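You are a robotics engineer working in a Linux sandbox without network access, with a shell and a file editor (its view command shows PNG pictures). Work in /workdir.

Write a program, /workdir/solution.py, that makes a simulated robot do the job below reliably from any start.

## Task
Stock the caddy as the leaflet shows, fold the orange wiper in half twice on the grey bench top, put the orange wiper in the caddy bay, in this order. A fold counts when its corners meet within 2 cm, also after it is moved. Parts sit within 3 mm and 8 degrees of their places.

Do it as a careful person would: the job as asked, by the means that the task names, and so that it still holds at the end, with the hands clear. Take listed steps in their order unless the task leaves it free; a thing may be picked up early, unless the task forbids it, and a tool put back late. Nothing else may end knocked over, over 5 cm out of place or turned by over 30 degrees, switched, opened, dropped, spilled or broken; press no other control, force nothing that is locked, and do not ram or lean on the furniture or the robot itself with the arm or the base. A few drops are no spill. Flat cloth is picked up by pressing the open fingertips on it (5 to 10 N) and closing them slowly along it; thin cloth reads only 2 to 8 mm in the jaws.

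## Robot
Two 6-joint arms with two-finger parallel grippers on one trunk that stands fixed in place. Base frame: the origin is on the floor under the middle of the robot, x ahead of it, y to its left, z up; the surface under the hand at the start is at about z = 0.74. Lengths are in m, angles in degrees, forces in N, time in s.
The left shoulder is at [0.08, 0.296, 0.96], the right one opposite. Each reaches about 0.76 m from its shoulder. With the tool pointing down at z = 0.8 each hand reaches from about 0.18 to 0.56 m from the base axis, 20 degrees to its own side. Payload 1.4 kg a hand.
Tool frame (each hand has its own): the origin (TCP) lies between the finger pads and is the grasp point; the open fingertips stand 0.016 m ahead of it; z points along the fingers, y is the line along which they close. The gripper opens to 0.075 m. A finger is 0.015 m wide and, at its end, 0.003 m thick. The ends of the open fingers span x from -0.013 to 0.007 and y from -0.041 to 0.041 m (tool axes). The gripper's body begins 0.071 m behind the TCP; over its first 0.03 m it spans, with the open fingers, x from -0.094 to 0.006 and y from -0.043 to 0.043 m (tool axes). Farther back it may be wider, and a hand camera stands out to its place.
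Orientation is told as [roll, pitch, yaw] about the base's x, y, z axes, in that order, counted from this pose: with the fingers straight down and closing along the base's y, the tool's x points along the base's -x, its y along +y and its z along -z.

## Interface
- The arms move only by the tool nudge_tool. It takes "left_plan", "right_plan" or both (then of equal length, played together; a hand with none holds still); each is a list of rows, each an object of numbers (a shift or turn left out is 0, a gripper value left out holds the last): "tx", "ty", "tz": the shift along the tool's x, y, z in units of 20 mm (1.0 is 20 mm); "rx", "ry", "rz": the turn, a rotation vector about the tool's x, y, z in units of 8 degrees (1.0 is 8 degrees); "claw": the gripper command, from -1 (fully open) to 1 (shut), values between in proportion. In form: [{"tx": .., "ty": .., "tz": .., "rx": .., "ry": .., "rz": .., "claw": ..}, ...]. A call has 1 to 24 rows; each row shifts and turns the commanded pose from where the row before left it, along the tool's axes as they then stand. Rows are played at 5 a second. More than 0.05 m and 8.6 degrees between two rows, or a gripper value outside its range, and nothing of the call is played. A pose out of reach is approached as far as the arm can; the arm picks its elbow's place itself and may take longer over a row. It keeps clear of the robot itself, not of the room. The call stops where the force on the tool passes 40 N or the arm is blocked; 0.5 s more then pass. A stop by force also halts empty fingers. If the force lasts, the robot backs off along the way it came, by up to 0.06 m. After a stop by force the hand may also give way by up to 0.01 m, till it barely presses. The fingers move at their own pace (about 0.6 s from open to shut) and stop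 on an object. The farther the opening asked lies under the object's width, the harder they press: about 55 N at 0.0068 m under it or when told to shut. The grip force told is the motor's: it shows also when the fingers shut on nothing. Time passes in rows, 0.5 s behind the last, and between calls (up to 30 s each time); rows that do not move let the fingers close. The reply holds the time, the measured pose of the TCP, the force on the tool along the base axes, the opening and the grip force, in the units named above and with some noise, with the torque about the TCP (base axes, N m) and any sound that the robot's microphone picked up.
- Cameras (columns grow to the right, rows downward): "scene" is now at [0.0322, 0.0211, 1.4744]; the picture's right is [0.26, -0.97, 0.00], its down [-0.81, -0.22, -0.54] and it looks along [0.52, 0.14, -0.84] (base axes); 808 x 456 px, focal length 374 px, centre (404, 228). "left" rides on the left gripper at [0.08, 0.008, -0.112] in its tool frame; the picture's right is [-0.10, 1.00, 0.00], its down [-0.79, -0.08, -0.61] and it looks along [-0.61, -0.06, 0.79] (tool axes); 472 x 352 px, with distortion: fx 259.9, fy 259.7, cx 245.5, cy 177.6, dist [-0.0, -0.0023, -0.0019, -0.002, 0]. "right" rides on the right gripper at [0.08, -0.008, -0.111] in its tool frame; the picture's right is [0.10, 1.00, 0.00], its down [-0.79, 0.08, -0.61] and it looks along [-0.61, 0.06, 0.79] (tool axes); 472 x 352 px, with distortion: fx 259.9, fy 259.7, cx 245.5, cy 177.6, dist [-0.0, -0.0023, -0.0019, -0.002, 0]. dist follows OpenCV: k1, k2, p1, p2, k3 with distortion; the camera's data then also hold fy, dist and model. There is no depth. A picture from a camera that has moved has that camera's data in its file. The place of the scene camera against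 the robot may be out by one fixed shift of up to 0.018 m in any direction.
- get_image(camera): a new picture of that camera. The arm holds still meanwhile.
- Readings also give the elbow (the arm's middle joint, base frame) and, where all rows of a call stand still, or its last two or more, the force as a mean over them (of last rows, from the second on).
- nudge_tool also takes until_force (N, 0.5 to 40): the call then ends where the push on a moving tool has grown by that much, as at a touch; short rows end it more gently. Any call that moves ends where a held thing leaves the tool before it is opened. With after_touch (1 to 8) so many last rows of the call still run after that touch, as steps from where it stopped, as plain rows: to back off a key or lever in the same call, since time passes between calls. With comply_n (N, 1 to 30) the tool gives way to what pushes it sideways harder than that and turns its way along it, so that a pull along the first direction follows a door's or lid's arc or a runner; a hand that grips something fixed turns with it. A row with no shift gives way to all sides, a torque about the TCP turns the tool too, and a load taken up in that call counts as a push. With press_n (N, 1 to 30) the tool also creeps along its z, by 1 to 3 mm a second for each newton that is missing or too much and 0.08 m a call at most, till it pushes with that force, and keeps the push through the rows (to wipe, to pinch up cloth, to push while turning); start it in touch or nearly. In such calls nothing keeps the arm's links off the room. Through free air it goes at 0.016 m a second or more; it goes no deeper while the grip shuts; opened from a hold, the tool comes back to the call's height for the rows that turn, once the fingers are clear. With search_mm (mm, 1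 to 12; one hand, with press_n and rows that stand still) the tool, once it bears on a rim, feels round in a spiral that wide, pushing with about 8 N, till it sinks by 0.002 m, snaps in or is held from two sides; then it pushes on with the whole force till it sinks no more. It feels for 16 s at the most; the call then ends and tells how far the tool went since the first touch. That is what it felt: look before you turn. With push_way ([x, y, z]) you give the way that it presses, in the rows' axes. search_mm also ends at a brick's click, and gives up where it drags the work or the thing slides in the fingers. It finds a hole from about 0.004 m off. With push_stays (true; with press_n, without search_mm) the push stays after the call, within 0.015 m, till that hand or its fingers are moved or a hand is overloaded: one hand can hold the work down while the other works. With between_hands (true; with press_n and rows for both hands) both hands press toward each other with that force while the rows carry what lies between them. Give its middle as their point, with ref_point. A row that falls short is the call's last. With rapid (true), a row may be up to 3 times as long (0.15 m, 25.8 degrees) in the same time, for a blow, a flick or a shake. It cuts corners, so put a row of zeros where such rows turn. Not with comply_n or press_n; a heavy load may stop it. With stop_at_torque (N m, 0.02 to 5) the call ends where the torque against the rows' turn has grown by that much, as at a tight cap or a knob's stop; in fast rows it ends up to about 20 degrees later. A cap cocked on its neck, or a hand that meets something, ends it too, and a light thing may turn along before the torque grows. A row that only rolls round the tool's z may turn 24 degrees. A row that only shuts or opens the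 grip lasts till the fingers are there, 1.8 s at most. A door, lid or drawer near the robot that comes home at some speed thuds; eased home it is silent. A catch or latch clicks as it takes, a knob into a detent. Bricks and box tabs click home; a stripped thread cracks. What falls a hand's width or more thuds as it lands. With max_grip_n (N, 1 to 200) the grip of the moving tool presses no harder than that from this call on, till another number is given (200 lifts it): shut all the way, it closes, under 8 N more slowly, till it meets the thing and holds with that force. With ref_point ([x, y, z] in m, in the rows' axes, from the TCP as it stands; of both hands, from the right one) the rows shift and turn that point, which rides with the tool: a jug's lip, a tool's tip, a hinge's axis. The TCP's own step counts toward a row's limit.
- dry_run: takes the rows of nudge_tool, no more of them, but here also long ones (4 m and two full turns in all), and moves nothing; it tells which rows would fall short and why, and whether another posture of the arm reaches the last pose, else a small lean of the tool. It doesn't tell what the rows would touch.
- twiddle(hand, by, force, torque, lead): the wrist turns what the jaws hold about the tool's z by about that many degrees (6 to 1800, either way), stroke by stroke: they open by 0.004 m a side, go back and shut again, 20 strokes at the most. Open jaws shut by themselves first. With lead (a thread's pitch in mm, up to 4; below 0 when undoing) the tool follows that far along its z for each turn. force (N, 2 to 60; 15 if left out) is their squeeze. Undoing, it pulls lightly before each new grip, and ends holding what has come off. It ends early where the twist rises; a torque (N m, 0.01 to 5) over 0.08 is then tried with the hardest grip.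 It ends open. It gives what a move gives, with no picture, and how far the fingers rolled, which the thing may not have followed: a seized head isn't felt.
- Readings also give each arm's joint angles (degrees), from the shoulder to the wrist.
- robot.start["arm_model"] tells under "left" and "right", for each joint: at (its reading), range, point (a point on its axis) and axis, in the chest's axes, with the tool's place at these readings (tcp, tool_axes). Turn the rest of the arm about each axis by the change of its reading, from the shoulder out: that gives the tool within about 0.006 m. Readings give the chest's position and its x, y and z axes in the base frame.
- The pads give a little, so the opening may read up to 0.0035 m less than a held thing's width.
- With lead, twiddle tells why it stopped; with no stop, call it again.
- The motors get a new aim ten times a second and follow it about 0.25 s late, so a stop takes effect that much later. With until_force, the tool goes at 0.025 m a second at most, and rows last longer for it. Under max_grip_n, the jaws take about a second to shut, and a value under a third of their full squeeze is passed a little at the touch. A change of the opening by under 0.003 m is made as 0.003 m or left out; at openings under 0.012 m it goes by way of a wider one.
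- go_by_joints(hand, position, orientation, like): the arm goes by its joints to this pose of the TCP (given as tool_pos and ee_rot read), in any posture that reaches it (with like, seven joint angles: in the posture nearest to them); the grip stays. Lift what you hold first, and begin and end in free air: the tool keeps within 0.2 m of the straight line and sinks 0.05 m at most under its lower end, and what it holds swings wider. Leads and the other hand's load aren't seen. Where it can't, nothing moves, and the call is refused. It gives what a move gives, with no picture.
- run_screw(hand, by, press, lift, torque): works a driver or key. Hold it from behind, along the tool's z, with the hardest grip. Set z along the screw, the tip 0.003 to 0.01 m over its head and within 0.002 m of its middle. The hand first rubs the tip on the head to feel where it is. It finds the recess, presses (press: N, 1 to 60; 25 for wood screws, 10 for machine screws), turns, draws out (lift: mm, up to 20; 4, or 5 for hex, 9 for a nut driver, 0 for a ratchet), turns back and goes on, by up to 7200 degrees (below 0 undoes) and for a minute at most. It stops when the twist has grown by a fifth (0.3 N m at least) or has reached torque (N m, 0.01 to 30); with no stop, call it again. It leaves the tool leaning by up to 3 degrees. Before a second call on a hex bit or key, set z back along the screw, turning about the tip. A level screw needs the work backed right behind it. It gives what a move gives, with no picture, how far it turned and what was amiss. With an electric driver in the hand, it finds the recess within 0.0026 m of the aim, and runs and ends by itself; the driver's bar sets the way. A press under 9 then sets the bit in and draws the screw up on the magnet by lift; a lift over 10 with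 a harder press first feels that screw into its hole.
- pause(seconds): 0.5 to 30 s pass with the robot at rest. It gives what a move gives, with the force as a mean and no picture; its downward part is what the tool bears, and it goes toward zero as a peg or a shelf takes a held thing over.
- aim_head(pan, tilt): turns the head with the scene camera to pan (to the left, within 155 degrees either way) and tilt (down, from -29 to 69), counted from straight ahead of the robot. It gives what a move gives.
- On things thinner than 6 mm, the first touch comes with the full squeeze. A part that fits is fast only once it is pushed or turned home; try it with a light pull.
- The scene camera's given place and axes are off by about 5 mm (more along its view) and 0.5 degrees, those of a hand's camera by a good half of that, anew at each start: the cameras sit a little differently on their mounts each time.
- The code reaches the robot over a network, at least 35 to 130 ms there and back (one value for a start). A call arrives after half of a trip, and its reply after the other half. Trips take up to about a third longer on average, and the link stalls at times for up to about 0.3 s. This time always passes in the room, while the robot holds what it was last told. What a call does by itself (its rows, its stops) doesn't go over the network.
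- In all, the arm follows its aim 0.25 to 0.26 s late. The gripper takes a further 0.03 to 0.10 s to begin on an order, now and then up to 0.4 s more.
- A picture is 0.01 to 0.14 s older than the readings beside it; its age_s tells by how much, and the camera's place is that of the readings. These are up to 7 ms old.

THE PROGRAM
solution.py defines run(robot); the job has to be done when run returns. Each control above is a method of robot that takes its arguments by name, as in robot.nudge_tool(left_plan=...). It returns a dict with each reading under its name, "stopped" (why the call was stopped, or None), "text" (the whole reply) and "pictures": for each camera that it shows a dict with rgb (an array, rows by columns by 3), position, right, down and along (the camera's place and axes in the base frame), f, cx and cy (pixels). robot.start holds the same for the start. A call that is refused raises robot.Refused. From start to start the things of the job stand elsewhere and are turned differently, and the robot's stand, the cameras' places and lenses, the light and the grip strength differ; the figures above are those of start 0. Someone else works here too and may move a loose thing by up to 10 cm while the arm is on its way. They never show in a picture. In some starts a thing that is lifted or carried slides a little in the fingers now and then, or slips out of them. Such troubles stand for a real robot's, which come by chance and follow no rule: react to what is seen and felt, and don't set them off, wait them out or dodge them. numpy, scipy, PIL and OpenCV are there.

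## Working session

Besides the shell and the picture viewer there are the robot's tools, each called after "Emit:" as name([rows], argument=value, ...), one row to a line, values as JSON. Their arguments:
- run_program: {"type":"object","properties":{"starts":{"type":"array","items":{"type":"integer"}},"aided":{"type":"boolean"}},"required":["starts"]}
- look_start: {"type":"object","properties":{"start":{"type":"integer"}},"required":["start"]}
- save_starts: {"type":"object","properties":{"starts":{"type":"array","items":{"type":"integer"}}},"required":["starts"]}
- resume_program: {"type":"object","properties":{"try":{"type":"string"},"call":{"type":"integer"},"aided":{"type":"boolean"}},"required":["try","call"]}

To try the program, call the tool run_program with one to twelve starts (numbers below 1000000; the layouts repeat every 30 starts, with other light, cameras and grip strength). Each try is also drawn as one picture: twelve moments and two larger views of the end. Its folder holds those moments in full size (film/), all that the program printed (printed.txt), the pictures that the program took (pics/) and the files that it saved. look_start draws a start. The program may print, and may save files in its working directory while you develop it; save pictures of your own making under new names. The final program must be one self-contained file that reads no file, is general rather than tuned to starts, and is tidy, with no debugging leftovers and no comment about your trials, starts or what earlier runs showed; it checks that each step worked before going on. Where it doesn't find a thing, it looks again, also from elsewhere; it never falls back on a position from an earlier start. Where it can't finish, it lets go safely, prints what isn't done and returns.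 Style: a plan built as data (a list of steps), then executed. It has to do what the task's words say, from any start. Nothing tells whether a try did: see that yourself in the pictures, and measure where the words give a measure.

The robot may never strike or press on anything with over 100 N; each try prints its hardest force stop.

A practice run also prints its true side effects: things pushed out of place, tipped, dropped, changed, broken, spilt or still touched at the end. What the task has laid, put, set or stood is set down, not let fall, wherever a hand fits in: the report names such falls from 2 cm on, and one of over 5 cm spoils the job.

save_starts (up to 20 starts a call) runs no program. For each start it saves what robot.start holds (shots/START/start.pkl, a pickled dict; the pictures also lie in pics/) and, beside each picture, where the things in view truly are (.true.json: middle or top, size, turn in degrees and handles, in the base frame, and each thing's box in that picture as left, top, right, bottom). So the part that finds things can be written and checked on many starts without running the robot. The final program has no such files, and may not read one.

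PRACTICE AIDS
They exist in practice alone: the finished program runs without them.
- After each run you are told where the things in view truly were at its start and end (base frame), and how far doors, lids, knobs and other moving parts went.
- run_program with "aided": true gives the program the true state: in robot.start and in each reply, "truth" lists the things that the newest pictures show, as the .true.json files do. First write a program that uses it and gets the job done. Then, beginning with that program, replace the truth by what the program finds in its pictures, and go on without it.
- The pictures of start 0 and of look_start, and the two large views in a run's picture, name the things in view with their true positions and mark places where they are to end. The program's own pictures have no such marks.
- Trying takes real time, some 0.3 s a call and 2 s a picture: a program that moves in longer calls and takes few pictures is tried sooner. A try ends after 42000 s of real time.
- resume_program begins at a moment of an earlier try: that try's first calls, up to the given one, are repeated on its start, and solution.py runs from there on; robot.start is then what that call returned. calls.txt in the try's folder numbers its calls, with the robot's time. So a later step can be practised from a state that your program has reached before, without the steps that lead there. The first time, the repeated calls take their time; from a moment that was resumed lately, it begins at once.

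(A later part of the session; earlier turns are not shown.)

```bash
cd /workdir/dev; cat src/40_room.py src/60_wiper.py dbg.py
```

```text
# ---------------------------------------------------------------- keeping clear

# Balls along an arm: shares of shoulder, elbow and the two wrist points, and the radius.
ARM_BALLS = np.array([(0, 1 - s, s, 0, 0.045) for s in np.linspace(0, 1.06, 6)] + [(0, 0, 0.3, 0.7, 0.042)])
WRIST_MOTOR = 0.055, 0.03
TRUNK = (-0.3, -0.44, 0.825), (0.166, 0.44, 0.94)
# The leaflet's frame stands in the middle of its lower edge and leans back with it.
LEAFLET_LEAN, LEAFLET_BOX = 35.0, ((0, -0.215, -0.02), (0.3, 0.215, 0.33))
TWEAKS = np.array(list(product(range(-70, 71, 10), range(-70, 71, 10), (-30, 0, 30))), float)


def other(hand):
    return "left" if hand == "right" else "right"


def box_distance(points, low, high):
    outside = np.maximum(np.subtract(low, points), points - high)
    return np.linalg.norm(np.maximum(outside, 0), axis=-1) + np.minimum(outside.max(-1), 0)


def arm_balls(hand, points, axes, opening):
    """Middles and radii of balls that fill hand and arm at these tool points and axes."""
    balls = hand_balls(hand, opening)
    joints = arm_points(hand, solve_arm(hand, points, axes)[0])
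    root, _, first, second = np.moveaxis(joints, -2, 0)
    motor = second + WRIST_MOTOR[0] * unit(np.cross(second - first, np.cross(UP, root - arm_root(hand))))
    middles = [points[..., None, :] + balls[:, :3] @ np.swapaxes(axes, -1, -2), ARM_BALLS[:, :4] @ joints, motor[..., None, :]]
    return np.concatenate(middles, -2), np.r_[balls[:, 3], ARM_BALLS[:, 4], WRIST_MOTOR[1]]


def balls_at(hand, pose, opening=0.04):
    return arm_balls(hand, pose[:3, 3], pose[:3, :3], opening)


def balls_apart(balls, others):
    """The least gap between an arm in many postures and the other one, with the berth that the robot keeps."""
    (middles, radii), (other_middles, other_radii) = balls, others
    berth = np.select([radii > 0.04, radii > 0.025], [0.02, 0.008])
    gaps = (cdist(middles.reshape(-1, 3), other_middles) - other_radii - berth).min(1)
    return (gaps.reshape(middles.shape[:-1]) - radii - berth).min(-1)


@dataclass
class Room:
    """What stands on and around the bench."""

    caddy: np.ndarray
    front: float
    wall: float
    leaflet: np.ndarray
    parts: dict = field(default_factory=dict)
    goes: list = field(default_factory=list)

    def distance(self, points, but=None):
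        """How far points are from everything other than the bench top."""
        local = carry(np.linalg.inv(self.caddy), points)
        outer = box_distance(local, np.r_[-CADDY_HALF, 0], np.r_[CADDY_HALF, DECK_Z])
        bay = box_distance(local - BAY_MIDDLE, (-BAY_HALF, -BAY_HALF, 0), (BAY_HALF, BAY_HALF, 2))
        gaps = [np.maximum(outer, -bay), self.wall - points[..., 1], box_distance(points, *TRUNK),
                box_distance(carry(np.linalg.inv(self.leaflet), points), *LEAFLET_BOX)]
        return np.min(gaps + [part.distance(points) for kind, part in self.parts.items() if kind != but], 0)

    def clearance(self, balls, but=None):
        """The least gap that balls leave; the fingers' small ones may come down to the bench."""
        middles, radii = balls
        above = np.where(radii > 0.0075, middles[..., 2] - BENCH_Z, np.inf)
        return (np.minimum(self.distance(middles, but), above) - radii).min(-1)


def crowding(gaps, wanted):
    """A cost that is nothing at the wanted gap and steep toward no gap."""
    return 30 * (np.maximum(wanted - gaps, 0) / wanted) ** 2 + 300 * (gaps < 0.15 * wanted)


def plan_track(room, hand, wishes, others, opening, free_end, berth, stiffness):
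    """Poses that keep the wished fingertip places, turned as little as reach and clearance need.

    The first wish is where the hand is; others lists the other arm's balls at each wish.
    stiffness tells how much a turn about each of the base's axes counts.
    """
    turns = Rotation.from_rotvec(TWEAKS, degrees=True).as_matrix()
    changes = cdist(TWEAKS, TWEAKS, "sqeuclidean") / 20**2
    sizes = TWEAKS**2 @ stiffness / 35**2
    total, layers = np.where(sizes > 0, np.inf, 0), []
    for wish, beside in zip(wishes[1:], others[1:]):
        axes = turns @ wish[:3, :3]
        points = tip_of(wish) - tip_in(axes)
        fits = in_reach(hand, points, axes, spare=0.012, room=6)
        costs = sizes + 2000 + 5000 * np.maximum(0.012 - solve_arm(hand, points, axes)[1], 0)
        if fits.any():
            balls = arm_balls(hand, points[fits], axes[fits], opening)
            costs[fits] = (sizes[fits] + crowding(room.clearance(balls), 0.02 + berth)
                           + crowding(balls_apart(balls, beside) - 0.01, 0.025 + 2 * berth))
        through = total[:, None] + changes
        layers.append((through.argmin(0), points, axes))
        total = through.min(0) + costs
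    choice, track = total.argmin() if free_end else sizes.argmin(), []
    dbg('track', hand, len(wishes), round(total[choice], 1))  #dbg
    for before, points, axes in reversed(layers):
        track.insert(0, pose_of(points[choice], axes[choice]))
        choice = before[choice]
    return track


def plan_tracks(rig, room, wishes, jaws, *how):
    """Tracks for one hand or both through equally many wished poses."""
    count = len(next(iter(wishes.values())))
    tracks = {hand: [arm.pose] + list(wishes.get(hand, [arm.pose] * count)) for hand, arm in rig.arms.items()}
    for hand in wishes:
        beside = [balls_at(other(hand), pose) for pose in tracks[other(hand)]]
        widest = max(rig.arms[hand].opening, jaws.get(hand, 0))
        tracks[hand][1:] = plan_track(room, hand, tracks[hand], beside, widest, *how)
    balls = {hand: [balls_at(hand, pose, rig.arms[hand].opening) for pose in track] for hand, track in tracks.items()}
    for gaps in [list(map(balls_apart, *balls.values()))] + [list(map(room.clearance, balls[hand])) for hand in wishes]:
        if min(gaps) < min(gaps[0] - 0.003, 0.0):
            dbg('gaps', np.round(gaps, 3))  #dbg
            raise Trouble("there is no free way for the arms")
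    return {hand: tracks[hand][1:] for hand in wishes}


def follow(rig, room, wishes, free_end=True, stiffness=(1, 1, 1), **options):
    """Take hands through wished poses; where the robot refuses a posture, go on with a wider berth."""
    for berth in (0.0, 0.015, 0.03):
        tracks = plan_tracks(rig, room, wishes, options.get("jaws", {}), free_end, berth, stiffness)
        stopped = rig.move(tracks, **options)
        if stopped != "out of reach":
            break
        done = np.argmin(sum(cdist([tip_of(pose) for pose in way], [tip_of(rig.arms[hand].pose)])
                             for hand, way in wishes.items()))
        wishes = {hand: way[done:] for hand, way in wishes.items()}
    if stopped or max(gap(rig.arms[hand].pose, track[-1])[0] for hand, track in tracks.items()) > 0.045:
        raise Trouble(f"a move was cut short ({stopped or 'out of reach'})")


def heading_for(hand, pose):
    """The tool's heading if it were stood upright, counted from the way that its arm points."""
    x, z = pose[:3, 0], pose[:3, 2]
    radial = heading_of(pose[:3, 3] - arm_root(hand))
    return radial + wrapped(heading_of(-x - x[2] / (1 - z[2]) * (z - UP)) - radial)


def turning(hand, start, end, share):
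    """Axes part of the way between two poses, going round by the side that the wrist allows."""
    first, last = heading_for(hand, start), heading_for(hand, end)
    untwisted = blend(start @ turn_about_z(first), end @ turn_about_z(last), share)
    return (untwisted @ turn_about_z(-first - share * (last - first)))[:3, :3]


def tip_in(axes):
    """The point between the fingertips' rear edges, at the height of their lowest point, from the TCP."""
    return axes @ (FINGER_END + [0.007, 0, 0]) - UP * 0.015 * np.maximum(axes[..., 2:, 0], 0)


def tip_of(pose):
    return pose[:3, 3] + tip_in(pose[:3, :3])


def at_tip(tip, axes):
    return pose_of(tip - tip_in(axes), axes)


def arch(hand, start, end, height, count=8):
    """Wished poses that rise to a height, cross over and come down."""
    first, last = tip_of(start), tip_of(end)
    tops = [at_height(tip, max(tip[2], height)) for tip in (first, last)]
    shares = np.linspace(0, 1, count - 1)
    return [at_tip(tops[0] + share * (tops[1] - tops[0]), turning(hand, start, end, share)) for share in shares] + [end]


def travel(rig, room, goals, height=BENCH_Z + 0.13, **options):
    """Take hands to poses: over an arch of a height, or directly where they are close by."""
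    gaps = np.array([gap(rig.arms[hand].pose, goal) for hand, goal in goals.items()])
    close_by = (gaps < (0.06, 50)).all()
    ways = {hand: arch(hand, rig.arms[hand].pose, goal, 0 if close_by else height, 3 if close_by else 8) for hand, goal in goals.items()}
    follow(rig, room, ways, free_end=False, **options)


# ---------------------------------------------------------------- seeing the wiper

WIPER_SIDE = 0.292
WIPER_Z = BENCH_Z + 0.002
WIPER_CHART = Chart((0.10, -0.85), (0.90, 0.40), 0.001)


def wiper_cover(view):
    """For each pixel the share that the wiper takes up."""
    red, green, blue = np.moveaxis(view.smooth + 5, -1, 0)
    orange = (red > 2.0 * blue) & (red > 1.45 * green) & (green > 1.27 * blue)
    core = ndimage.binary_opening(orange, np.ones((4, 4)))
    if core.sum() < 250:
        raise Trouble("the wiper is not seen")
    warm = view.rgb[..., 1] - view.rgb[..., 2]
    usual = blurred(warm * core, 4) / np.maximum(blurred(core, 4), 1e-6)
    usual = np.where(ndimage.binary_dilation(core, iterations=12), usual, np.inf)
    return np.where(core, 1, np.clip(warm / np.maximum(usual, 0.5 * np.median(warm[core])), 0, 1)).astype(np.float32)


@dataclass
class Corner:
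    """Where two straight stretches of an outline meet: their directions from there, their lengths."""

    point: np.ndarray
    ways: np.ndarray
    lengths: np.ndarray
    blunt: float
    index: int

    @property
    def angle(self):
        return np.degrees(np.arccos(self.ways[0] @ self.ways[1]))


def line_through(points):
    """The middle and direction of the line that fits points, and their greatest distance from it."""
    offsets = points - points.mean(0)
    way = np.linalg.svd(offsets, full_matrices=False)[2][0]
    return points.mean(0), way * np.sign(way @ offsets[-1]), np.abs(np.cross(offsets, way)[:, 2]).max()


def crossing(a, a_way, b, b_way):
    return a + a_way * np.cross(b - a, b_way)[2] / np.cross(a_way, b_way)[2]


class Outline:
    """The wiper's outline as if it all lay at one height, counter-clockwise from above.

    With near, it is the outline of the piece that shows most around that point.
    """

    def __init__(self, view, near=None, z=WIPER_Z):
        pixels = view.project(WIPER_CHART.points(z))
        self.seen = view.inside(pixels, 0)
        if view.tool is not None:
            self.seen &= ~cover(view, view.pose, (view.tool, view.opening), grow=3)(pixels)
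        mask = (view.sample(pixels, blurred(wiper_cover(view), 0.5)) > 0.5) & self.seen
        around = True if near is None else np.linalg.norm(WIPER_CHART.points(near[2]) - near, axis=-1) < 0.07
        self.mask = ndimage.binary_fill_holes(largest_patch(mask, around))
        if self.mask.sum() < 1000:
            raise Trouble("the wiper is not on the bench")
        border = cv2.findContours(self.mask.astype(np.uint8), cv2.RETR_EXTERNAL, cv2.CHAIN_APPROX_NONE)[0][0]
        places = ndimage.gaussian_filter1d(WIPER_CHART.place(border[:, 0, ::-1]), 1.5, axis=0, mode="wrap")
        run = np.cumsum(np.linalg.norm(places - np.roll(places, 1, 0), axis=1))
        even = np.arange(0, run[-1], 0.001)
        self.points = np.c_[np.stack([np.interp(even, run, each) for each in places.T], 1), np.full(len(even), z)]
        self.sure = WIPER_CHART.read(ndimage.minimum_filter(self.seen, 7), self.points) > 0.5
        self.sure &= ~view.hidden(self.points)
        self.area = self.mask.sum() * WIPER_CHART.cell**2
        self.middle = at_height(WIPER_CHART.place(np.argwhere(self.mask).mean(0)), z)

    def farthest(self, heading):
        return self.points[(self.points @ level(heading)).argmax()]

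    def inward_at(self, tip):
        """The heading from a tip of the outline into the cloth."""
        return heading_of(self.points[np.linalg.norm(self.points - tip, axis=1) < 0.03].mean(0) - tip)

    @cached_property
    def depth(self):
        return ndimage.distance_transform_edt(self.mask) * WIPER_CHART.cell

    @cached_property
    def corners(self):
        before, after = (unit(np.roll(self.points, shift, 0) - self.points) for shift in (20, -20))
        bend = np.degrees(np.arctan2(np.cross(-before, after)[:, 2], -(before * after).sum(1)))
        corners = []
        for index in np.flatnonzero((bend == ndimage.maximum_filter1d(bend, 41, mode="wrap")) & (bend > 45)):
            sides = [(index + way * np.arange(8, 320)) % len(bend) for way in (1, -1)]
            if not all(self.sure[side[5:22]].all() for side in sides):
                continue
            lengths = [max(n for n in range(20, 313, 4) if n == 20 or line_through(self.points[side[:n]])[2] < 0.004)
                       for side in sides]
            (a, a_way, _), (b, b_way, _) = (line_through(self.points[side[:min(n, 50)]]) for side, n in zip(sides, lengths))
            point = crossing(a, a_way, b, b_way)
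            corners.append(Corner(point, np.array([a_way, b_way]), (np.array(lengths) + 8) / 1000,
                                  np.linalg.norm(self.points - point, axis=1).min(), index))
        return corners

    @cached_property
    def frame(self):
        """The corners of the four straight lines that fit best, counter-clockwise."""
        corners = np.c_[cv2.boxPoints(cv2.minAreaRect(self.points[:, :2].astype(np.float32))), [self.middle[2]] * 4]
        corners = corners[np.argsort(heading_of(corners - self.middle))]
        for reach in (0.04, 0.015, 0.008):
            lines = []
            for start, side in zip(corners, np.roll(corners, -1, 0) - corners):
                share = (self.points - start) @ side / (side @ side)
                near = (np.abs(share - 0.5) < 0.42) & (np.abs(np.cross(self.points - start, unit(side))[:, 2]) < reach)
                lines.append(line_through(self.points[near])[:2] if near.sum() > 20 else (start, unit(side)))
            corners = np.array([crossing(*lines[k - 1], *lines[k]) for k in range(4)])
        return corners

    def misfit(self, length, width):
        """By how much the outline departs from a rectangle of this size."""
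        sides = np.roll(self.frame, -1, 0) - self.frame
        lengths = np.linalg.norm(sides, axis=1)
        outside = np.cross(self.points[:, None] - self.frame, unit(sides))[..., 2].max(1)
        skew = abs(unit(sides[0] - sides[2]) @ (sides[1] - sides[3])) / 2
        dbg('misfit', lengths, round(outside.max(), 4), round(outside.min(), 4), round(skew, 4))  #dbg
        return max(min(np.abs(lengths - np.roll([length, width] * 2, k)).max() for k in (0, 1)),
                   outside.max(), -outside.min() / 2, skew / 2)


def corners_seen(views, near, inward, within):
    """The square corners that pictures show near a point, with the cloth on their inward side."""
    corners = []
    for view in views:
        with suppress(Trouble):
            found = [corner for corner in Outline(view, near).corners if np.linalg.norm(corner.point - near) < within
                     and abs(corner.angle - 90) < 30 and unit(corner.ways.sum(0)) @ unit(inward) > 0.8]
            dbg('seen', view.n, [(c.point[:2], round(c.angle), c.lengths, round(c.blunt, 3)) for c in found])  #dbg
            corners += found
    return corners


# ---- dev only
import pickle as _pk, time as _time, os as _os
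np.set_printoptions(precision=4, suppress=True, linewidth=200)
class _D: n=0; t0=_time.time(); truth={}; calls=0; time=0; on=True; last=None; tag=''
def dbg(*a):
    if _D.on: print(f'[{_time.time()-_D.t0:.0f}s c{_D.calls} t{_D.time}]',*a,file=open('log.txt','a'))
    else: print(*a)
def dbg_move(rig,hand,reply,options):
    arm=rig.arms[hand]
    print(f'c{_D.calls} t{reply["time"]}',hand,'at',arm.point,'off',np.round((arm.read[:3,3]-pose_at(hand,arm.aim)[:3,3])*1e3,1),np.round(arm.angles-arm.aim,2),'F',arm.force,'open',arm.opening,options,reply['stopped'],
          [l for l in reply['text'].split('\n') if not l.startswith(('left_','right_','time:','chest','head pan')) and 'joints allow' not in l],file=open('moves.txt','a'))
def dbg_view(rig,camera,view):
    d=dict(vars(view)); d['rgb']=np.clip(np.round(view.rgb),0,255).astype(np.uint8)
    view.n=_D.n
    _pk.dump(dict(view=d,cam=camera,truth=_D.truth,calls=_D.calls),open(f'v{_D.n:03d}_{camera}.pkl','wb')); _D.n+=1
def dbg_save(name,**k):
    if _D.on: _pk.dump(k,open(f's{_D.n:03d}_{name}.pkl','wb'))
def dbg_img(name,im):
    if _D.on: cv2.imwrite(f'i{_D.n:03d}_{name}.png',np.clip(im,0,255).astype(np.uint8)[...,::-1])
class Rec:
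    def __init__(s,r):
        s._r=r; s.start=r.start; s.Refused=r.Refused; s._t(r.start)
    def _t(s,rep):
        _D.last=rep; _D.time=rep.get('time',_D.time)
        _D.truth={**_D.truth,**{t['name']:t for t in rep.get('truth') or []}}
    def __getattr__(s,n):
        def f(**k):
            rep=getattr(s._r,n)(**k); _D.calls+=1; s._t(rep); return rep
        return f
def load_view(f):
    d=_pk.load(open(f,'rb')); v=View.__new__(View); vars(v).update(d['view']); v.rgb=v.rgb.astype(np.float32); v.truth=d['truth']; v.cam=d['cam']; v.calls=d['calls']; return v
def start_sig(robot):
    p=robot.start['pictures']; return tuple(np.round(np.r_[p['scene']['position'],robot.start['head pan, tilt']],3).tolist())
def dev_setup(robot,park=True):
    rig=Rig(robot); sig=start_sig(robot) if 'left' in robot.start.get('pictures',{}) else None
    if park:
        rig.swing({h:park_pose(h) for h in SIDE}); rig.take(robot.aim_head(pan=0,tilt=57))
    if sig in _CAL or (sig is None and _USE):
        c=_CAL[sig or _USE]
        for h,a in rig.arms.items(): a.errors,a.camera_error=map(np.array,c['arms'][h])
        rig.scene_error=np.array(c['scene']); caddy=np.array(c['caddy'])
    else:
        view=rig.look('scene'); seen=find_caddy(view)
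        caddy=calibrate(rig,dev_room(seen))
        rig.scene_error=fit_scene_camera(view,caddy,seen)
    dbg_save('cal',sig=sig,caddy=caddy,arms={h:(a.errors,a.camera_error) for h,a in rig.arms.items()},scene=rig.scene_error)
    _D.caddy=caddy
    return rig,caddy
def mine(points): return np.array(points)
def W(tag=''):
    if 'orange wiper' not in _D.truth: return
    w=_D.truth['orange wiper']; c=mine(w['own_corners']); dbg('wiper',tag,np.round(c,3).tolist(),w['lies_open'],w['top_z'],'sides',np.round(np.linalg.norm(c-np.roll(c,1,0),axis=1),3)); return c
def dev_room(caddy):
    cx,cy=caddy[:2,3]
    lx,ly=_D.truth['leaflet']['centre'][:2] if 'leaflet' in _D.truth else (cx+0.35,cy-0.08)
    return Room(caddy,cx-0.19,cy+0.385,pose_of([lx,ly,BENCH_Z])@turn_about_z(_D.truth['leaflet']['yaw']+90 if 'leaflet' in _D.truth else 0)@small_motion([-0.097,0,0,0,np.radians(LEAFLET_LEAN),0]),{**{k:Part(k,at_height(carry(caddy,k.socket),BAY_Z)) for k in KINDS},**{k.name:Part(k,at_height(_D.truth[k.name]['centre'],BENCH_Z)) for k in KINDS if k.name in _D.truth}})
def FE(tag):
    c=W(tag)
    if c is None: return
    d=lambda i,j:np.linalg.norm(c[i]-c[j]); dbg(tag,'fold1 err',np.round(min([d(0,1),d(2,3)],[d(0,3),d(1,2)],key=max),4),'all',round(max(d(i,j) for i in range(4) for j in range(i)),4))
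def survey(rig,tag):
    o=Outline(rig.look('scene')); dbg('#',tag,round(o.area,4)); dbg('tips',[(np.round(c.point[:2],3).tolist(),round(c.angle),c.lengths.tolist(),round(float(c.blunt),3)) for c in o.corners]); FE('# '+tag); return o
def SE(tag):
    c=W(tag)
    if c is None: return
    pairs=min([(0,1),(3,2)],[(0,3),(1,2)],key=lambda ps:max(np.linalg.norm(c[i]-c[j]) for i,j in ps))
    u=unit(at_height(c[list(pairs[0])].mean(0)-c[list(pairs[1])].mean(0),0)); u*=np.sign(u[0]); w=np.cross(u,UP)
    dbg('strip errors (along, out)',[(np.round(c[i,:2],3).tolist(),np.round(1e3*np.array([(c[i]-c[j])@u,(c[i]-c[j])@w,c[i,2]-c[j,2]])).tolist()) for i,j in pairs])
```

```bash
cd /workdir/dev; cat src/20_view.py src/25_things.py src/35_parts.py
```

```text
# ---------------------------------------------------------------- pictures


class View:
    """A picture without lens distortion, and the pose of its camera."""

    def __init__(self, picture):
        self.focal = np.array([picture["f"], picture.get("fy", picture["f"])])
        self.centre = np.array([picture["cx"], picture["cy"]])
        self.rgb = picture["rgb"].astype(np.float32)
        if "dist" in picture:
            matrix = np.r_[np.c_[np.diag(self.focal), self.centre], [UP]]
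            maps = cv2.initUndistortRectifyMap(matrix, np.asarray(picture["dist"], float), None, matrix,
                                               self.rgb.shape[1::-1], cv2.CV_32FC1)
            self.rgb = cv2.remap(self.rgb, *maps, cv2.INTER_LINEAR, borderMode=cv2.BORDER_REPLICATE)
        axes = np.stack([picture["right"], picture["down"], picture["along"]], 1)
        self.given = self.pose = pose_of(picture["position"], Rotation.from_matrix(axes).as_matrix())
        self.read = self.slack = self.tool = self.opening = None
        self.arms_in_view = []

    @property
    def eye(self):
        return self.pose[:3, 3]

    @cached_property
    def smooth(self):
        return blurred(self.rgb, 0.7)

    def project(self, points, pose=None):
        pose = self.pose if pose is None else pose
        local = (np.asarray(points) - pose[:3, 3]) @ pose[:3, :3]
        return local[..., :2] / np.maximum(local[..., 2:], 1e-3) * self.focal + self.centre

    def rays(self, pixels):
        flat = (np.asarray(pixels, float) - self.centre) / self.focal
        return unit(np.concatenate([flat, np.ones_like(flat[..., :1])], -1) @ self.pose[:3, :3].T)

    def on_plane(self, pixels, z):
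        rays = self.rays(pixels)
        return self.eye + rays * (z - self.eye[2]) / np.minimum(rays[..., 2:], -1e-3)

    def inside(self, pixels, border=2):
        return ((pixels >= border) & (pixels < np.array(self.rgb.shape[1::-1]) - 1 - border)).all(-1)

    def hidden(self, points):
        """Which points an arm may hide, other than the one that carries the camera."""
        rays, hidden = unit(points - self.eye), np.zeros(points.shape[:-1], bool)
        for middles, radii in self.arms_in_view:
            ahead = rays @ (middles - self.eye).T
            aside = ((middles - self.eye) ** 2).sum(1) - ahead**2
            hidden |= ((aside < (1.3 * radii + 0.005) ** 2) & (ahead > 0)
                       & (ahead < np.linalg.norm(points - self.eye, axis=-1, keepdims=True))).any(-1)
        return hidden

    def sample(self, pixels, image=None):
        image = self.rgb if image is None else image
        places = pixels.reshape(-1, pixels.shape[-2], 2).astype(np.float32)
        values = cv2.remap(image, places, None, cv2.INTER_LINEAR, borderMode=cv2.BORDER_REPLICATE)
        return values.reshape(pixels.shape[:-1] + image.shape[2:])


class Chart:
    """A level grid of cells; rows run along the base's x, columns along its y."""

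    def __init__(self, low, high, cell):
        self.low, self.cell = np.array(low[:2], float), cell
        self.shape = tuple(np.ceil((np.array(high[:2]) - self.low) / cell).astype(int) + 1)

    def points(self, z):
        places = self.place(np.moveaxis(np.indices(self.shape), 0, -1))
        return np.concatenate([places, np.full(self.shape + (1,), z)], -1)

    def place(self, cells):
        return self.low + np.asarray(cells) * self.cell

    def cells(self, points):
        return (np.asarray(points)[..., :2] - self.low) / self.cell

    def read(self, values, points, outside=0.0):
        cells = np.moveaxis(self.cells(points), -1, 0)
        return ndimage.map_coordinates(values.astype(float), cells, order=1, cval=outside)


def blurred(image, sigma):
    return cv2.GaussianBlur(image.astype(np.float32), (0, 0), sigma)


def tint(rgb):
    """Colour without brightness."""
    logs = np.log(np.asarray(rgb, np.float32) + 20)
    return logs - logs.mean(-1, keepdims=True)


def largest_patch(mask, within=True):
    """The patch of a mask that has most cells within another."""
    labels = ndimage.label(mask)[0]
    counts = np.bincount(labels[mask & within], minlength=1)
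    return mask & (labels == counts.argmax())


def peaks(scores, places):
    """Where each row of scores is highest, between the evenly spaced places; how high; if inside."""
    best = np.clip(scores.argmax(1), 1, len(places) - 2)
    before, top, after = (scores[np.arange(len(best)), best + k] for k in (-1, 0, 1))
    share = np.clip((before - after) / np.minimum(2 * (before - 2 * top + after), -1e-6), -1, 1)
    return places[best] + share * (places[1] - places[0]), top, (top >= before) & (top >= after)


def image_normals(view, points, tangents, pose=None):
    """Pixels of points on a curve and the curve's unit normals in the picture."""
    pixels = view.project(points, pose)
    along = view.project(points + 1e-4 * tangents, pose) - pixels
    return pixels, unit(np.stack([along[..., 1], -along[..., 0]], -1))


# ---------------------------------------------------------------- the caddy and its parts

CADDY_HALF = np.array([0.15, 0.10])
DECK_Z = BENCH_Z + 0.024
BAY_Z = BENCH_Z + 0.004
BAY_MIDDLE, BAY_HALF = np.array([-0.05, 0.0, 0.0]), 0.096

# How the parts' paints look beside a bench top of (128, 128, 128).
PAINTS = {
    "orange": (175, 90, 25), "blue": (40, 75, 160), "yellow": (180, 140, 20), "white": (195, 188, 180),
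    "pink": (185, 90, 125), "brown": (125, 72, 38), "green": (18, 100, 35), "black": (35, 34, 34),
    "red": (145, 22, 22), "purple": (85, 40, 125), "gold": (165, 125, 35), "beige": (165, 145, 115),
    "lens": (140, 160, 170),
}


@dataclass(frozen=True)
class Kind:
    """A part as the leaflet shows it: the step it goes in at, its socket and its shape.

    The shape lists height, radius (both in mm) and the paint of the band that ends there,
    from the foot up; the body's straight side is its first band after the foot's taper.
    """

    name: str
    step: int
    row: int
    column: int
    ring: float
    shape: tuple
    label: tuple = (0, 0)

    @property
    def socket(self):
        """The socket's mouth in the caddy's frame."""
        return np.array([(0.121, 0.072)[self.row], 0.037 * (2 - self.column), DECK_Z])

    @cached_property
    def heights(self):
        return np.array([band[0] for band in self.shape]) / 1000

    @cached_property
    def radii(self):
        return np.array([band[1] for band in self.shape]) / 1000

    @property
    def paint(self):
        return self.shape[2][2]

    @property
    def radius(self):
        return self.radii[2]

    @property
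    def length(self):
        return self.heights[-1]

    def radius_at(self, heights):
        return np.interp(heights, self.heights, self.radii)


def body(paint, radius, height):
    return (0, radius - 2.5, None), (4, radius, paint), (height, radius, paint)


def brush(handle, bristles):
    return body(handle, 9, 49) + ((55, 6.5, handle), (63, 6.2, None), (81, 7.5, bristles), (82, 6.5, bristles),
                                  (82, 0, bristles))


def gauge(paint):
    return body(paint, 7, 45) + ((48, 4.5, paint), (48, 2.4, paint), (65, 2.4, None), (65, 0, None))


KINDS = [
    Kind("oil bottle", 2, 0, 0, 0.0168, body("orange", 14, 52) + (
        (61, 7.5, "orange"), (69, 7.5, "red"), (71, 3, "red"), (88, 1.2, "red"), (88, 0, "red")), (22, 43)),
    Kind("spirit bottle", 2, 0, 1, 0.0158, body("blue", 13, 54) + (
        (62, 7.5, "blue"), (75, 7.5, "white"), (75, 0, "white")), (22, 43)),
    Kind("grease pot", 2, 0, 2, 0.0158, body("yellow", 13, 39) + (
        (39, 13.5, "yellow"), (49, 13.5, "yellow"), (49, 0, "yellow")), (19, 37)),
    Kind("polish bottle", 3, 0, 3, 0.0147, body("white", 12, 49) + (
        (56, 7.5, "white"), (69, 7.5, "black"), (69, 0, "black")), (24, 40)),
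    Kind("swab tube", 3, 0, 4, 0.0127, body("pink", 10, 70) + (
        (70, 10.5, "pink"), (80, 10.5, "white"), (80, 0, "white")), (28, 55)),
    Kind("brass brush", 4, 1, 0, 0.0117, brush("brown", "gold")),
    Kind("go gauge", 4, 1, 1, 0.0097, gauge("green")),
    Kind("loupe", 4, 1, 2, 0.0137, body("black", 11, 42) + ((42, 9.5, "black"), (42, 0, "lens"))),
    Kind("no-go gauge", 5, 1, 3, 0.0097, gauge("red")),
    Kind("bristle brush", 5, 1, 4, 0.0118, brush("purple", "beige")),
]


@dataclass
class Part:
    """Where a part is: the middle of its foot and the unit vector toward its top."""

    kind: Kind
    foot: np.ndarray
    axis: np.ndarray = field(default_factory=UP.copy)
    seated: bool = False

    @property
    def middle(self):
        return self.foot + self.axis * self.kind.length / 2

    @property
    def tilt(self):
        return np.degrees(np.arccos(np.clip(self.axis[2], -1, 1)))

    def moved(self, motion):
        return Part(self.kind, carry(motion, self.foot), motion[:3, :3] @ self.axis)

    def distance(self, points):
        """How far points lie outside the part."""
        offsets = points - self.foot
        along = offsets @ self.axis
        aside = np.sqrt(np.maximum((offsets**2).sum(-1) - along**2, 0))
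        kind = self.kind
        wide = kind.radii > kind.radius - 0.001
        stages = (kind.radii.max(), kind.heights[wide].max() + 0.003), (kind.radii[4:].max(), kind.length)
        gaps = [(aside - radius, np.maximum(along - top, -along)) for radius, top in stages]
        return np.min([np.minimum(np.maximum(a, b), 0) + np.hypot(np.maximum(a, 0), np.maximum(b, 0))
                       for a, b in gaps], 0)


def caddy_pose(x, y, heading):
    """The caddy's frame: on the floor under its middle, x toward the deck."""
    return pose_of([x, y, 0], Rotation.from_euler("z", heading, degrees=True).as_matrix())


# ---------------------------------------------------------------- finding parts


def brightness(rgb):
    return np.log(np.asarray(rgb, np.float32) + 20).mean(-1, keepdims=True)


class PaintMaps:
    """For each paint, how much each pixel of a view looks like it: 1 at best, 0 like the bench."""

    def __init__(self, view, bench):
        self.view, self.maps = view, {}
        rgb = blurred(view.rgb, 0.7) * np.float32(128 / bench)
        shrink = 4 if view.tool is None else 12
        light = brightness(rgb)
        plain = (np.linalg.norm(tint(rgb), axis=-1) < 0.15) & (np.abs(light[..., 0] - np.log(148)) < 0.55)
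        small = cv2.resize(np.where(plain, light[..., 0], np.float32(np.log(148))), None, fx=1 / shrink,
                           fy=1 / shrink, interpolation=cv2.INTER_AREA)
        around = cv2.resize(ndimage.median_filter(small, 9), rgb.shape[1::-1])
        self.features = np.concatenate([tint(rgb), light - around[..., None]], -1)

    def __getitem__(self, paint):
        if paint not in self.maps:
            hue = tint(PAINTS[paint])
            scale = np.float32([1, 1, 1, 0.3 if np.linalg.norm(hue) > 0.3 else 0.8])
            want = np.r_[hue, brightness(PAINTS[paint]) - np.log(148)].astype(np.float32) * scale
            seen = self.features * scale
            share = seen @ want / (want @ want)
            stray = ((seen**2).sum(-1) - share**2 * (want @ want)) / (want @ want + 0.1)
            self.maps[paint] = np.clip(1 - (1 - share) ** 2 - 8 * stray, -0.3, 1).astype(np.float32)
        return self.maps[paint]


def across_view(feet, axes, eye, height):
    """At parts' axes: the directions toward the eye and to the side, and how steeply it looks down."""
    sight = unit(eye - feet - axes * height)
    steep = (sight * axes).sum(-1, keepdims=True)
    toward = unit(sight - steep * axes)
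    return toward, np.cross(axes, toward), steep[..., 0]


def match_part(maps, kind, feet, axes, hidden=None):
    """How well the kind's paints fit a view at each of these places: about 1 at best."""
    view = maps.view
    toward, side, steep = across_view(feet, axes, view.eye, kind.length / 2)
    flat = np.sqrt(1 - steep**2)

    def values(paint, spots):
        height, radius, angle = np.array(spots).T[..., None]
        points = (feet[:, None] + axes[..., None, :] * height
                  + radius * (np.cos(angle) * toward[:, None] + np.sin(angle) * side[:, None]))
        pixels = view.project(points)
        seen = view.inside(pixels) if hidden is None else view.inside(pixels) & ~hidden(pixels)
        return view.sample(pixels, maps[paint]) * seen

    total, area = np.zeros(len(feet)), np.zeros(len(feet))
    for (low, inner, _), (high, outer, paint) in zip(kind.shape, kind.shape[1:]):
        if paint is None:
            continue
        shares = (np.arange(count := 1 + int((high - low) / 9)) + 0.5) / count
        spots = [((low + s * (high - low)) / 1000, (inner + s * (outer - inner)) / 1000, angle)
                 for s in shares if not kind.label[0] < low + s * (high - low) < kind.label[1]
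                 for angle in ((-0.6, 0, 0.6) if outer else (0, 1.6, 3.1, 4.7))]
        if spots:
            facing = (inner + outer) * (high - low) * flat + np.pi / 2 * (inner**2 - outer**2) * steep
            facing = np.maximum(facing, 0) * (1 if paint == kind.paint else 2)
            total += facing * values(paint, spots).mean(1)
            area += facing
    blur = 2.5 * np.linalg.norm(view.eye - feet.mean(0)) / view.focal[0]
    beside = [(share * kind.heights[2], kind.radius + 0.002 + blur, angle)
              for share in (0.3, 0.6, 0.9) for angle in (-np.pi / 2, np.pi / 2)]
    return total / np.maximum(area, 1e-6) - 0.8 * np.maximum(values(kind.paint, beside), 0).mean(1)


def best_places(maps, kind, chart, allowed, count=4):
    """The places on the bench where the kind best fits standing, each with its score."""
    feet = chart.points(BENCH_Z)
    view = maps.view
    low = view.sample(view.project(feet + UP * kind.heights[2] * 0.35), maps[kind.paint])
    likely = allowed & ndimage.binary_dilation(low > 0.3, iterations=3)
    scores = np.full(chart.shape, -1.0)
    cells = np.argwhere(likely)
    for batch in np.array_split(cells, 1 + len(cells) // 20000):
        if len(batch):
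            scores[tuple(batch.T)] = match_part(maps, kind, feet[tuple(batch.T)], UP)
    tops = np.argwhere((scores == ndimage.maximum_filter(scores, 9)) & (scores > 0.15))
    tops = sorted(map(tuple, tops), key=lambda cell: -scores[cell])[:count]
    return [(scores[cell], feet[cell]) for cell in tops]


def part_outline(part, view, pose):
    """Points on a part's outline in a view, as height, x and y about its axis; outward normals."""
    kind, frame = part.kind, frame_about(part)
    toward, side, _ = across_view(part.foot, part.axis, pose[:3, 3], kind.length / 2)
    heights = np.concatenate([np.arange(low + 0.001, high - 0.0005, 0.002) for low, high, narrower in
                              zip(kind.heights, kind.heights[1:], -np.diff(kind.radii)) if abs(narrower) < 0.002])
    near = np.linalg.norm(np.cross(pose[:3, 3] - part.foot, part.axis))
    points, outward = [], []
    for sign in (-1, 1):
        radii = kind.radius_at(heights)[:, None]
        normal = unit(sign * side + toward * radii / near)
        points.append(part.foot + heights[:, None] * part.axis + radii * normal)
        outward.append(normal)
    points, outward = np.concatenate(points), np.concatenate(outward)
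    pixels, normals = image_normals(view, points, part.axis, pose)
    normals *= np.sign(((view.project(points + 1e-3 * outward, pose) - pixels) * normals).sum(1, keepdims=True))
    around = level(np.arange(0, 360, 5.0)) @ frame[:3, :3].T
    up = unit(np.diff(view.project(part.foot + np.outer([0, kind.length], part.axis), pose), axis=0)[0])
    turns = np.radians(np.linspace(-60, 60, 13))[:, None]
    for rims, sign in ((slice(0, 2), -1), (slice(-3, -1), 1)):
        rim = (part.foot + kind.heights[rims, None, None] * part.axis + kind.radii[rims, None, None] * around)
        rim = rim.reshape(-1, 3)
        ways = sign * (np.cos(turns) * up + np.sin(turns) * [up[1], -up[0]])
        points = np.r_[points, rim[(view.project(rim, pose) @ ways.T).argmax(0)]]
        normals = np.r_[normals, ways]
    return carry(np.linalg.inv(frame), points), normals


def frame_about(part):
    x = unit(np.cross([0.3, 0.9, 0.1] if abs(part.axis[2]) > 0.5 else UP, part.axis))
    return pose_of(part.foot, np.stack([x, np.cross(part.axis, x), part.axis], 1))


def edge_marks(view, pixels, normals, reach):
    """The sharpest change of colour along each normal, and whether there is one."""
    steps = np.arange(-reach, reach + 0.1, 0.5)
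    inner, outer = (view.sample(pixels[:, None] + (steps + aside)[:, None] * normals[:, None], view.smooth)
                    for aside in (-0.8, 0.8))
    change = inner - outer
    change -= 0.5 * change.mean(-1, keepdims=True)
    offsets, strength, found = peaks(np.linalg.norm(change, axis=-1), steps)
    return pixels + offsets[:, None] * normals, found & (strength > 4) & view.inside(pixels, 4)


def fit_part(part, sights, prior, reaches=(6, 4, 2.5, 1.5)):
    """Fit a part's outline to views; returns the part and the share of the outline that was seen.

    sights lists a view, its camera's pose and a test for pixels hidden in it; prior(part) gives
    the misses, in standard deviations, of what else is known.
    """
    share = 0.0
    for reach in reaches:
        frame, marks, count = frame_about(part), [], 0
        for view, pose, hidden in sights:
            points, normals = part_outline(part, view, pose)
            pixels = view.project(carry(frame, points), pose)
            seen, found = edge_marks(view, pixels, normals, reach)
            free = view.inside(pixels, 4) & ~hidden(pixels)
            count += free.sum()
            marks.append((view, pose, points[found & free], seen[found & free], normals[found & free]))

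        def placed(five):
            return frame @ small_motion(np.r_[five[:3] / 1000, np.radians(five[3:]), 0])

        def edge_misses(pose_now):
            return np.concatenate([((view.project(carry(pose_now, points), pose) - seen) * normals).sum(1)
                                   for view, pose, points, seen, normals in marks])

        def misses(five):
            now = placed(five)
            edges = edge_misses(now)
            soft = np.sign(edges) * reach / 3 * np.sqrt(np.log1p((edges * 3 / reach) ** 2))
            return np.r_[soft, prior(Part(part.kind, now[:3, 3], now[:3, 2]))]

        best = placed(least_squares(misses, np.zeros(5), diff_step=None, max_nfev=12).x)
        part = Part(part.kind, best[:3, 3], best[:3, 2])
        share = (np.abs(edge_misses(best)) < 1.0).sum() / max(count, 30)
    return part, share


def standing_on(z, spread=0.0008):
    """What is known of a part that stands on a level surface."""
    return lambda part: np.r_[(part.foot[2] - z) / spread, part.axis[:2] / np.radians(0.3)]


def cover(view, pose, hand=None, parts=(), grow=2):
    """A test for pixels that a hand's own fingers or these parts take up in a view."""
    mask = np.zeros(view.rgb.shape[:2], np.uint8)
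    solids = []
    if hand is not None:
        tool, opening = hand
        for side in (-1, 1):
            solids.append(carry(tool, [(x, side * (opening / 2 + out), z) for z, far_x, thick in FINGER_SHAPE
                                       for x in (0.007, far_x) for out in (0, thick)]))
        solids.append(carry(tool, list(product((-0.094, 0.008), (-0.06, 0.06), (-0.062, -0.1)))))
    around = level(np.arange(0, 360, 20.0))
    for part in parts:
        rings = [around * radius + UP * height for height, radius in zip(part.kind.heights, part.kind.radii)]
        solids += [carry(frame_about(part), np.r_[low, high]) for low, high in zip(rings, rings[1:])]
    for solid in solids:
        if ((solid - pose[:3, 3]) @ pose[:3, 2] > 0.01).all():
            cv2.fillConvexPoly(mask, cv2.convexHull(np.round(view.project(solid, pose)).astype(np.int32)), 1)
    mask = cv2.dilate(mask, np.ones((2 * grow + 1,) * 2, np.uint8))

    def hidden(pixels):
        cells = np.clip(np.round(pixels), 0, np.array(mask.shape[::-1]) - 1).astype(int)
        return mask[cells[..., 1], cells[..., 0]] > 0

    return hidden
```

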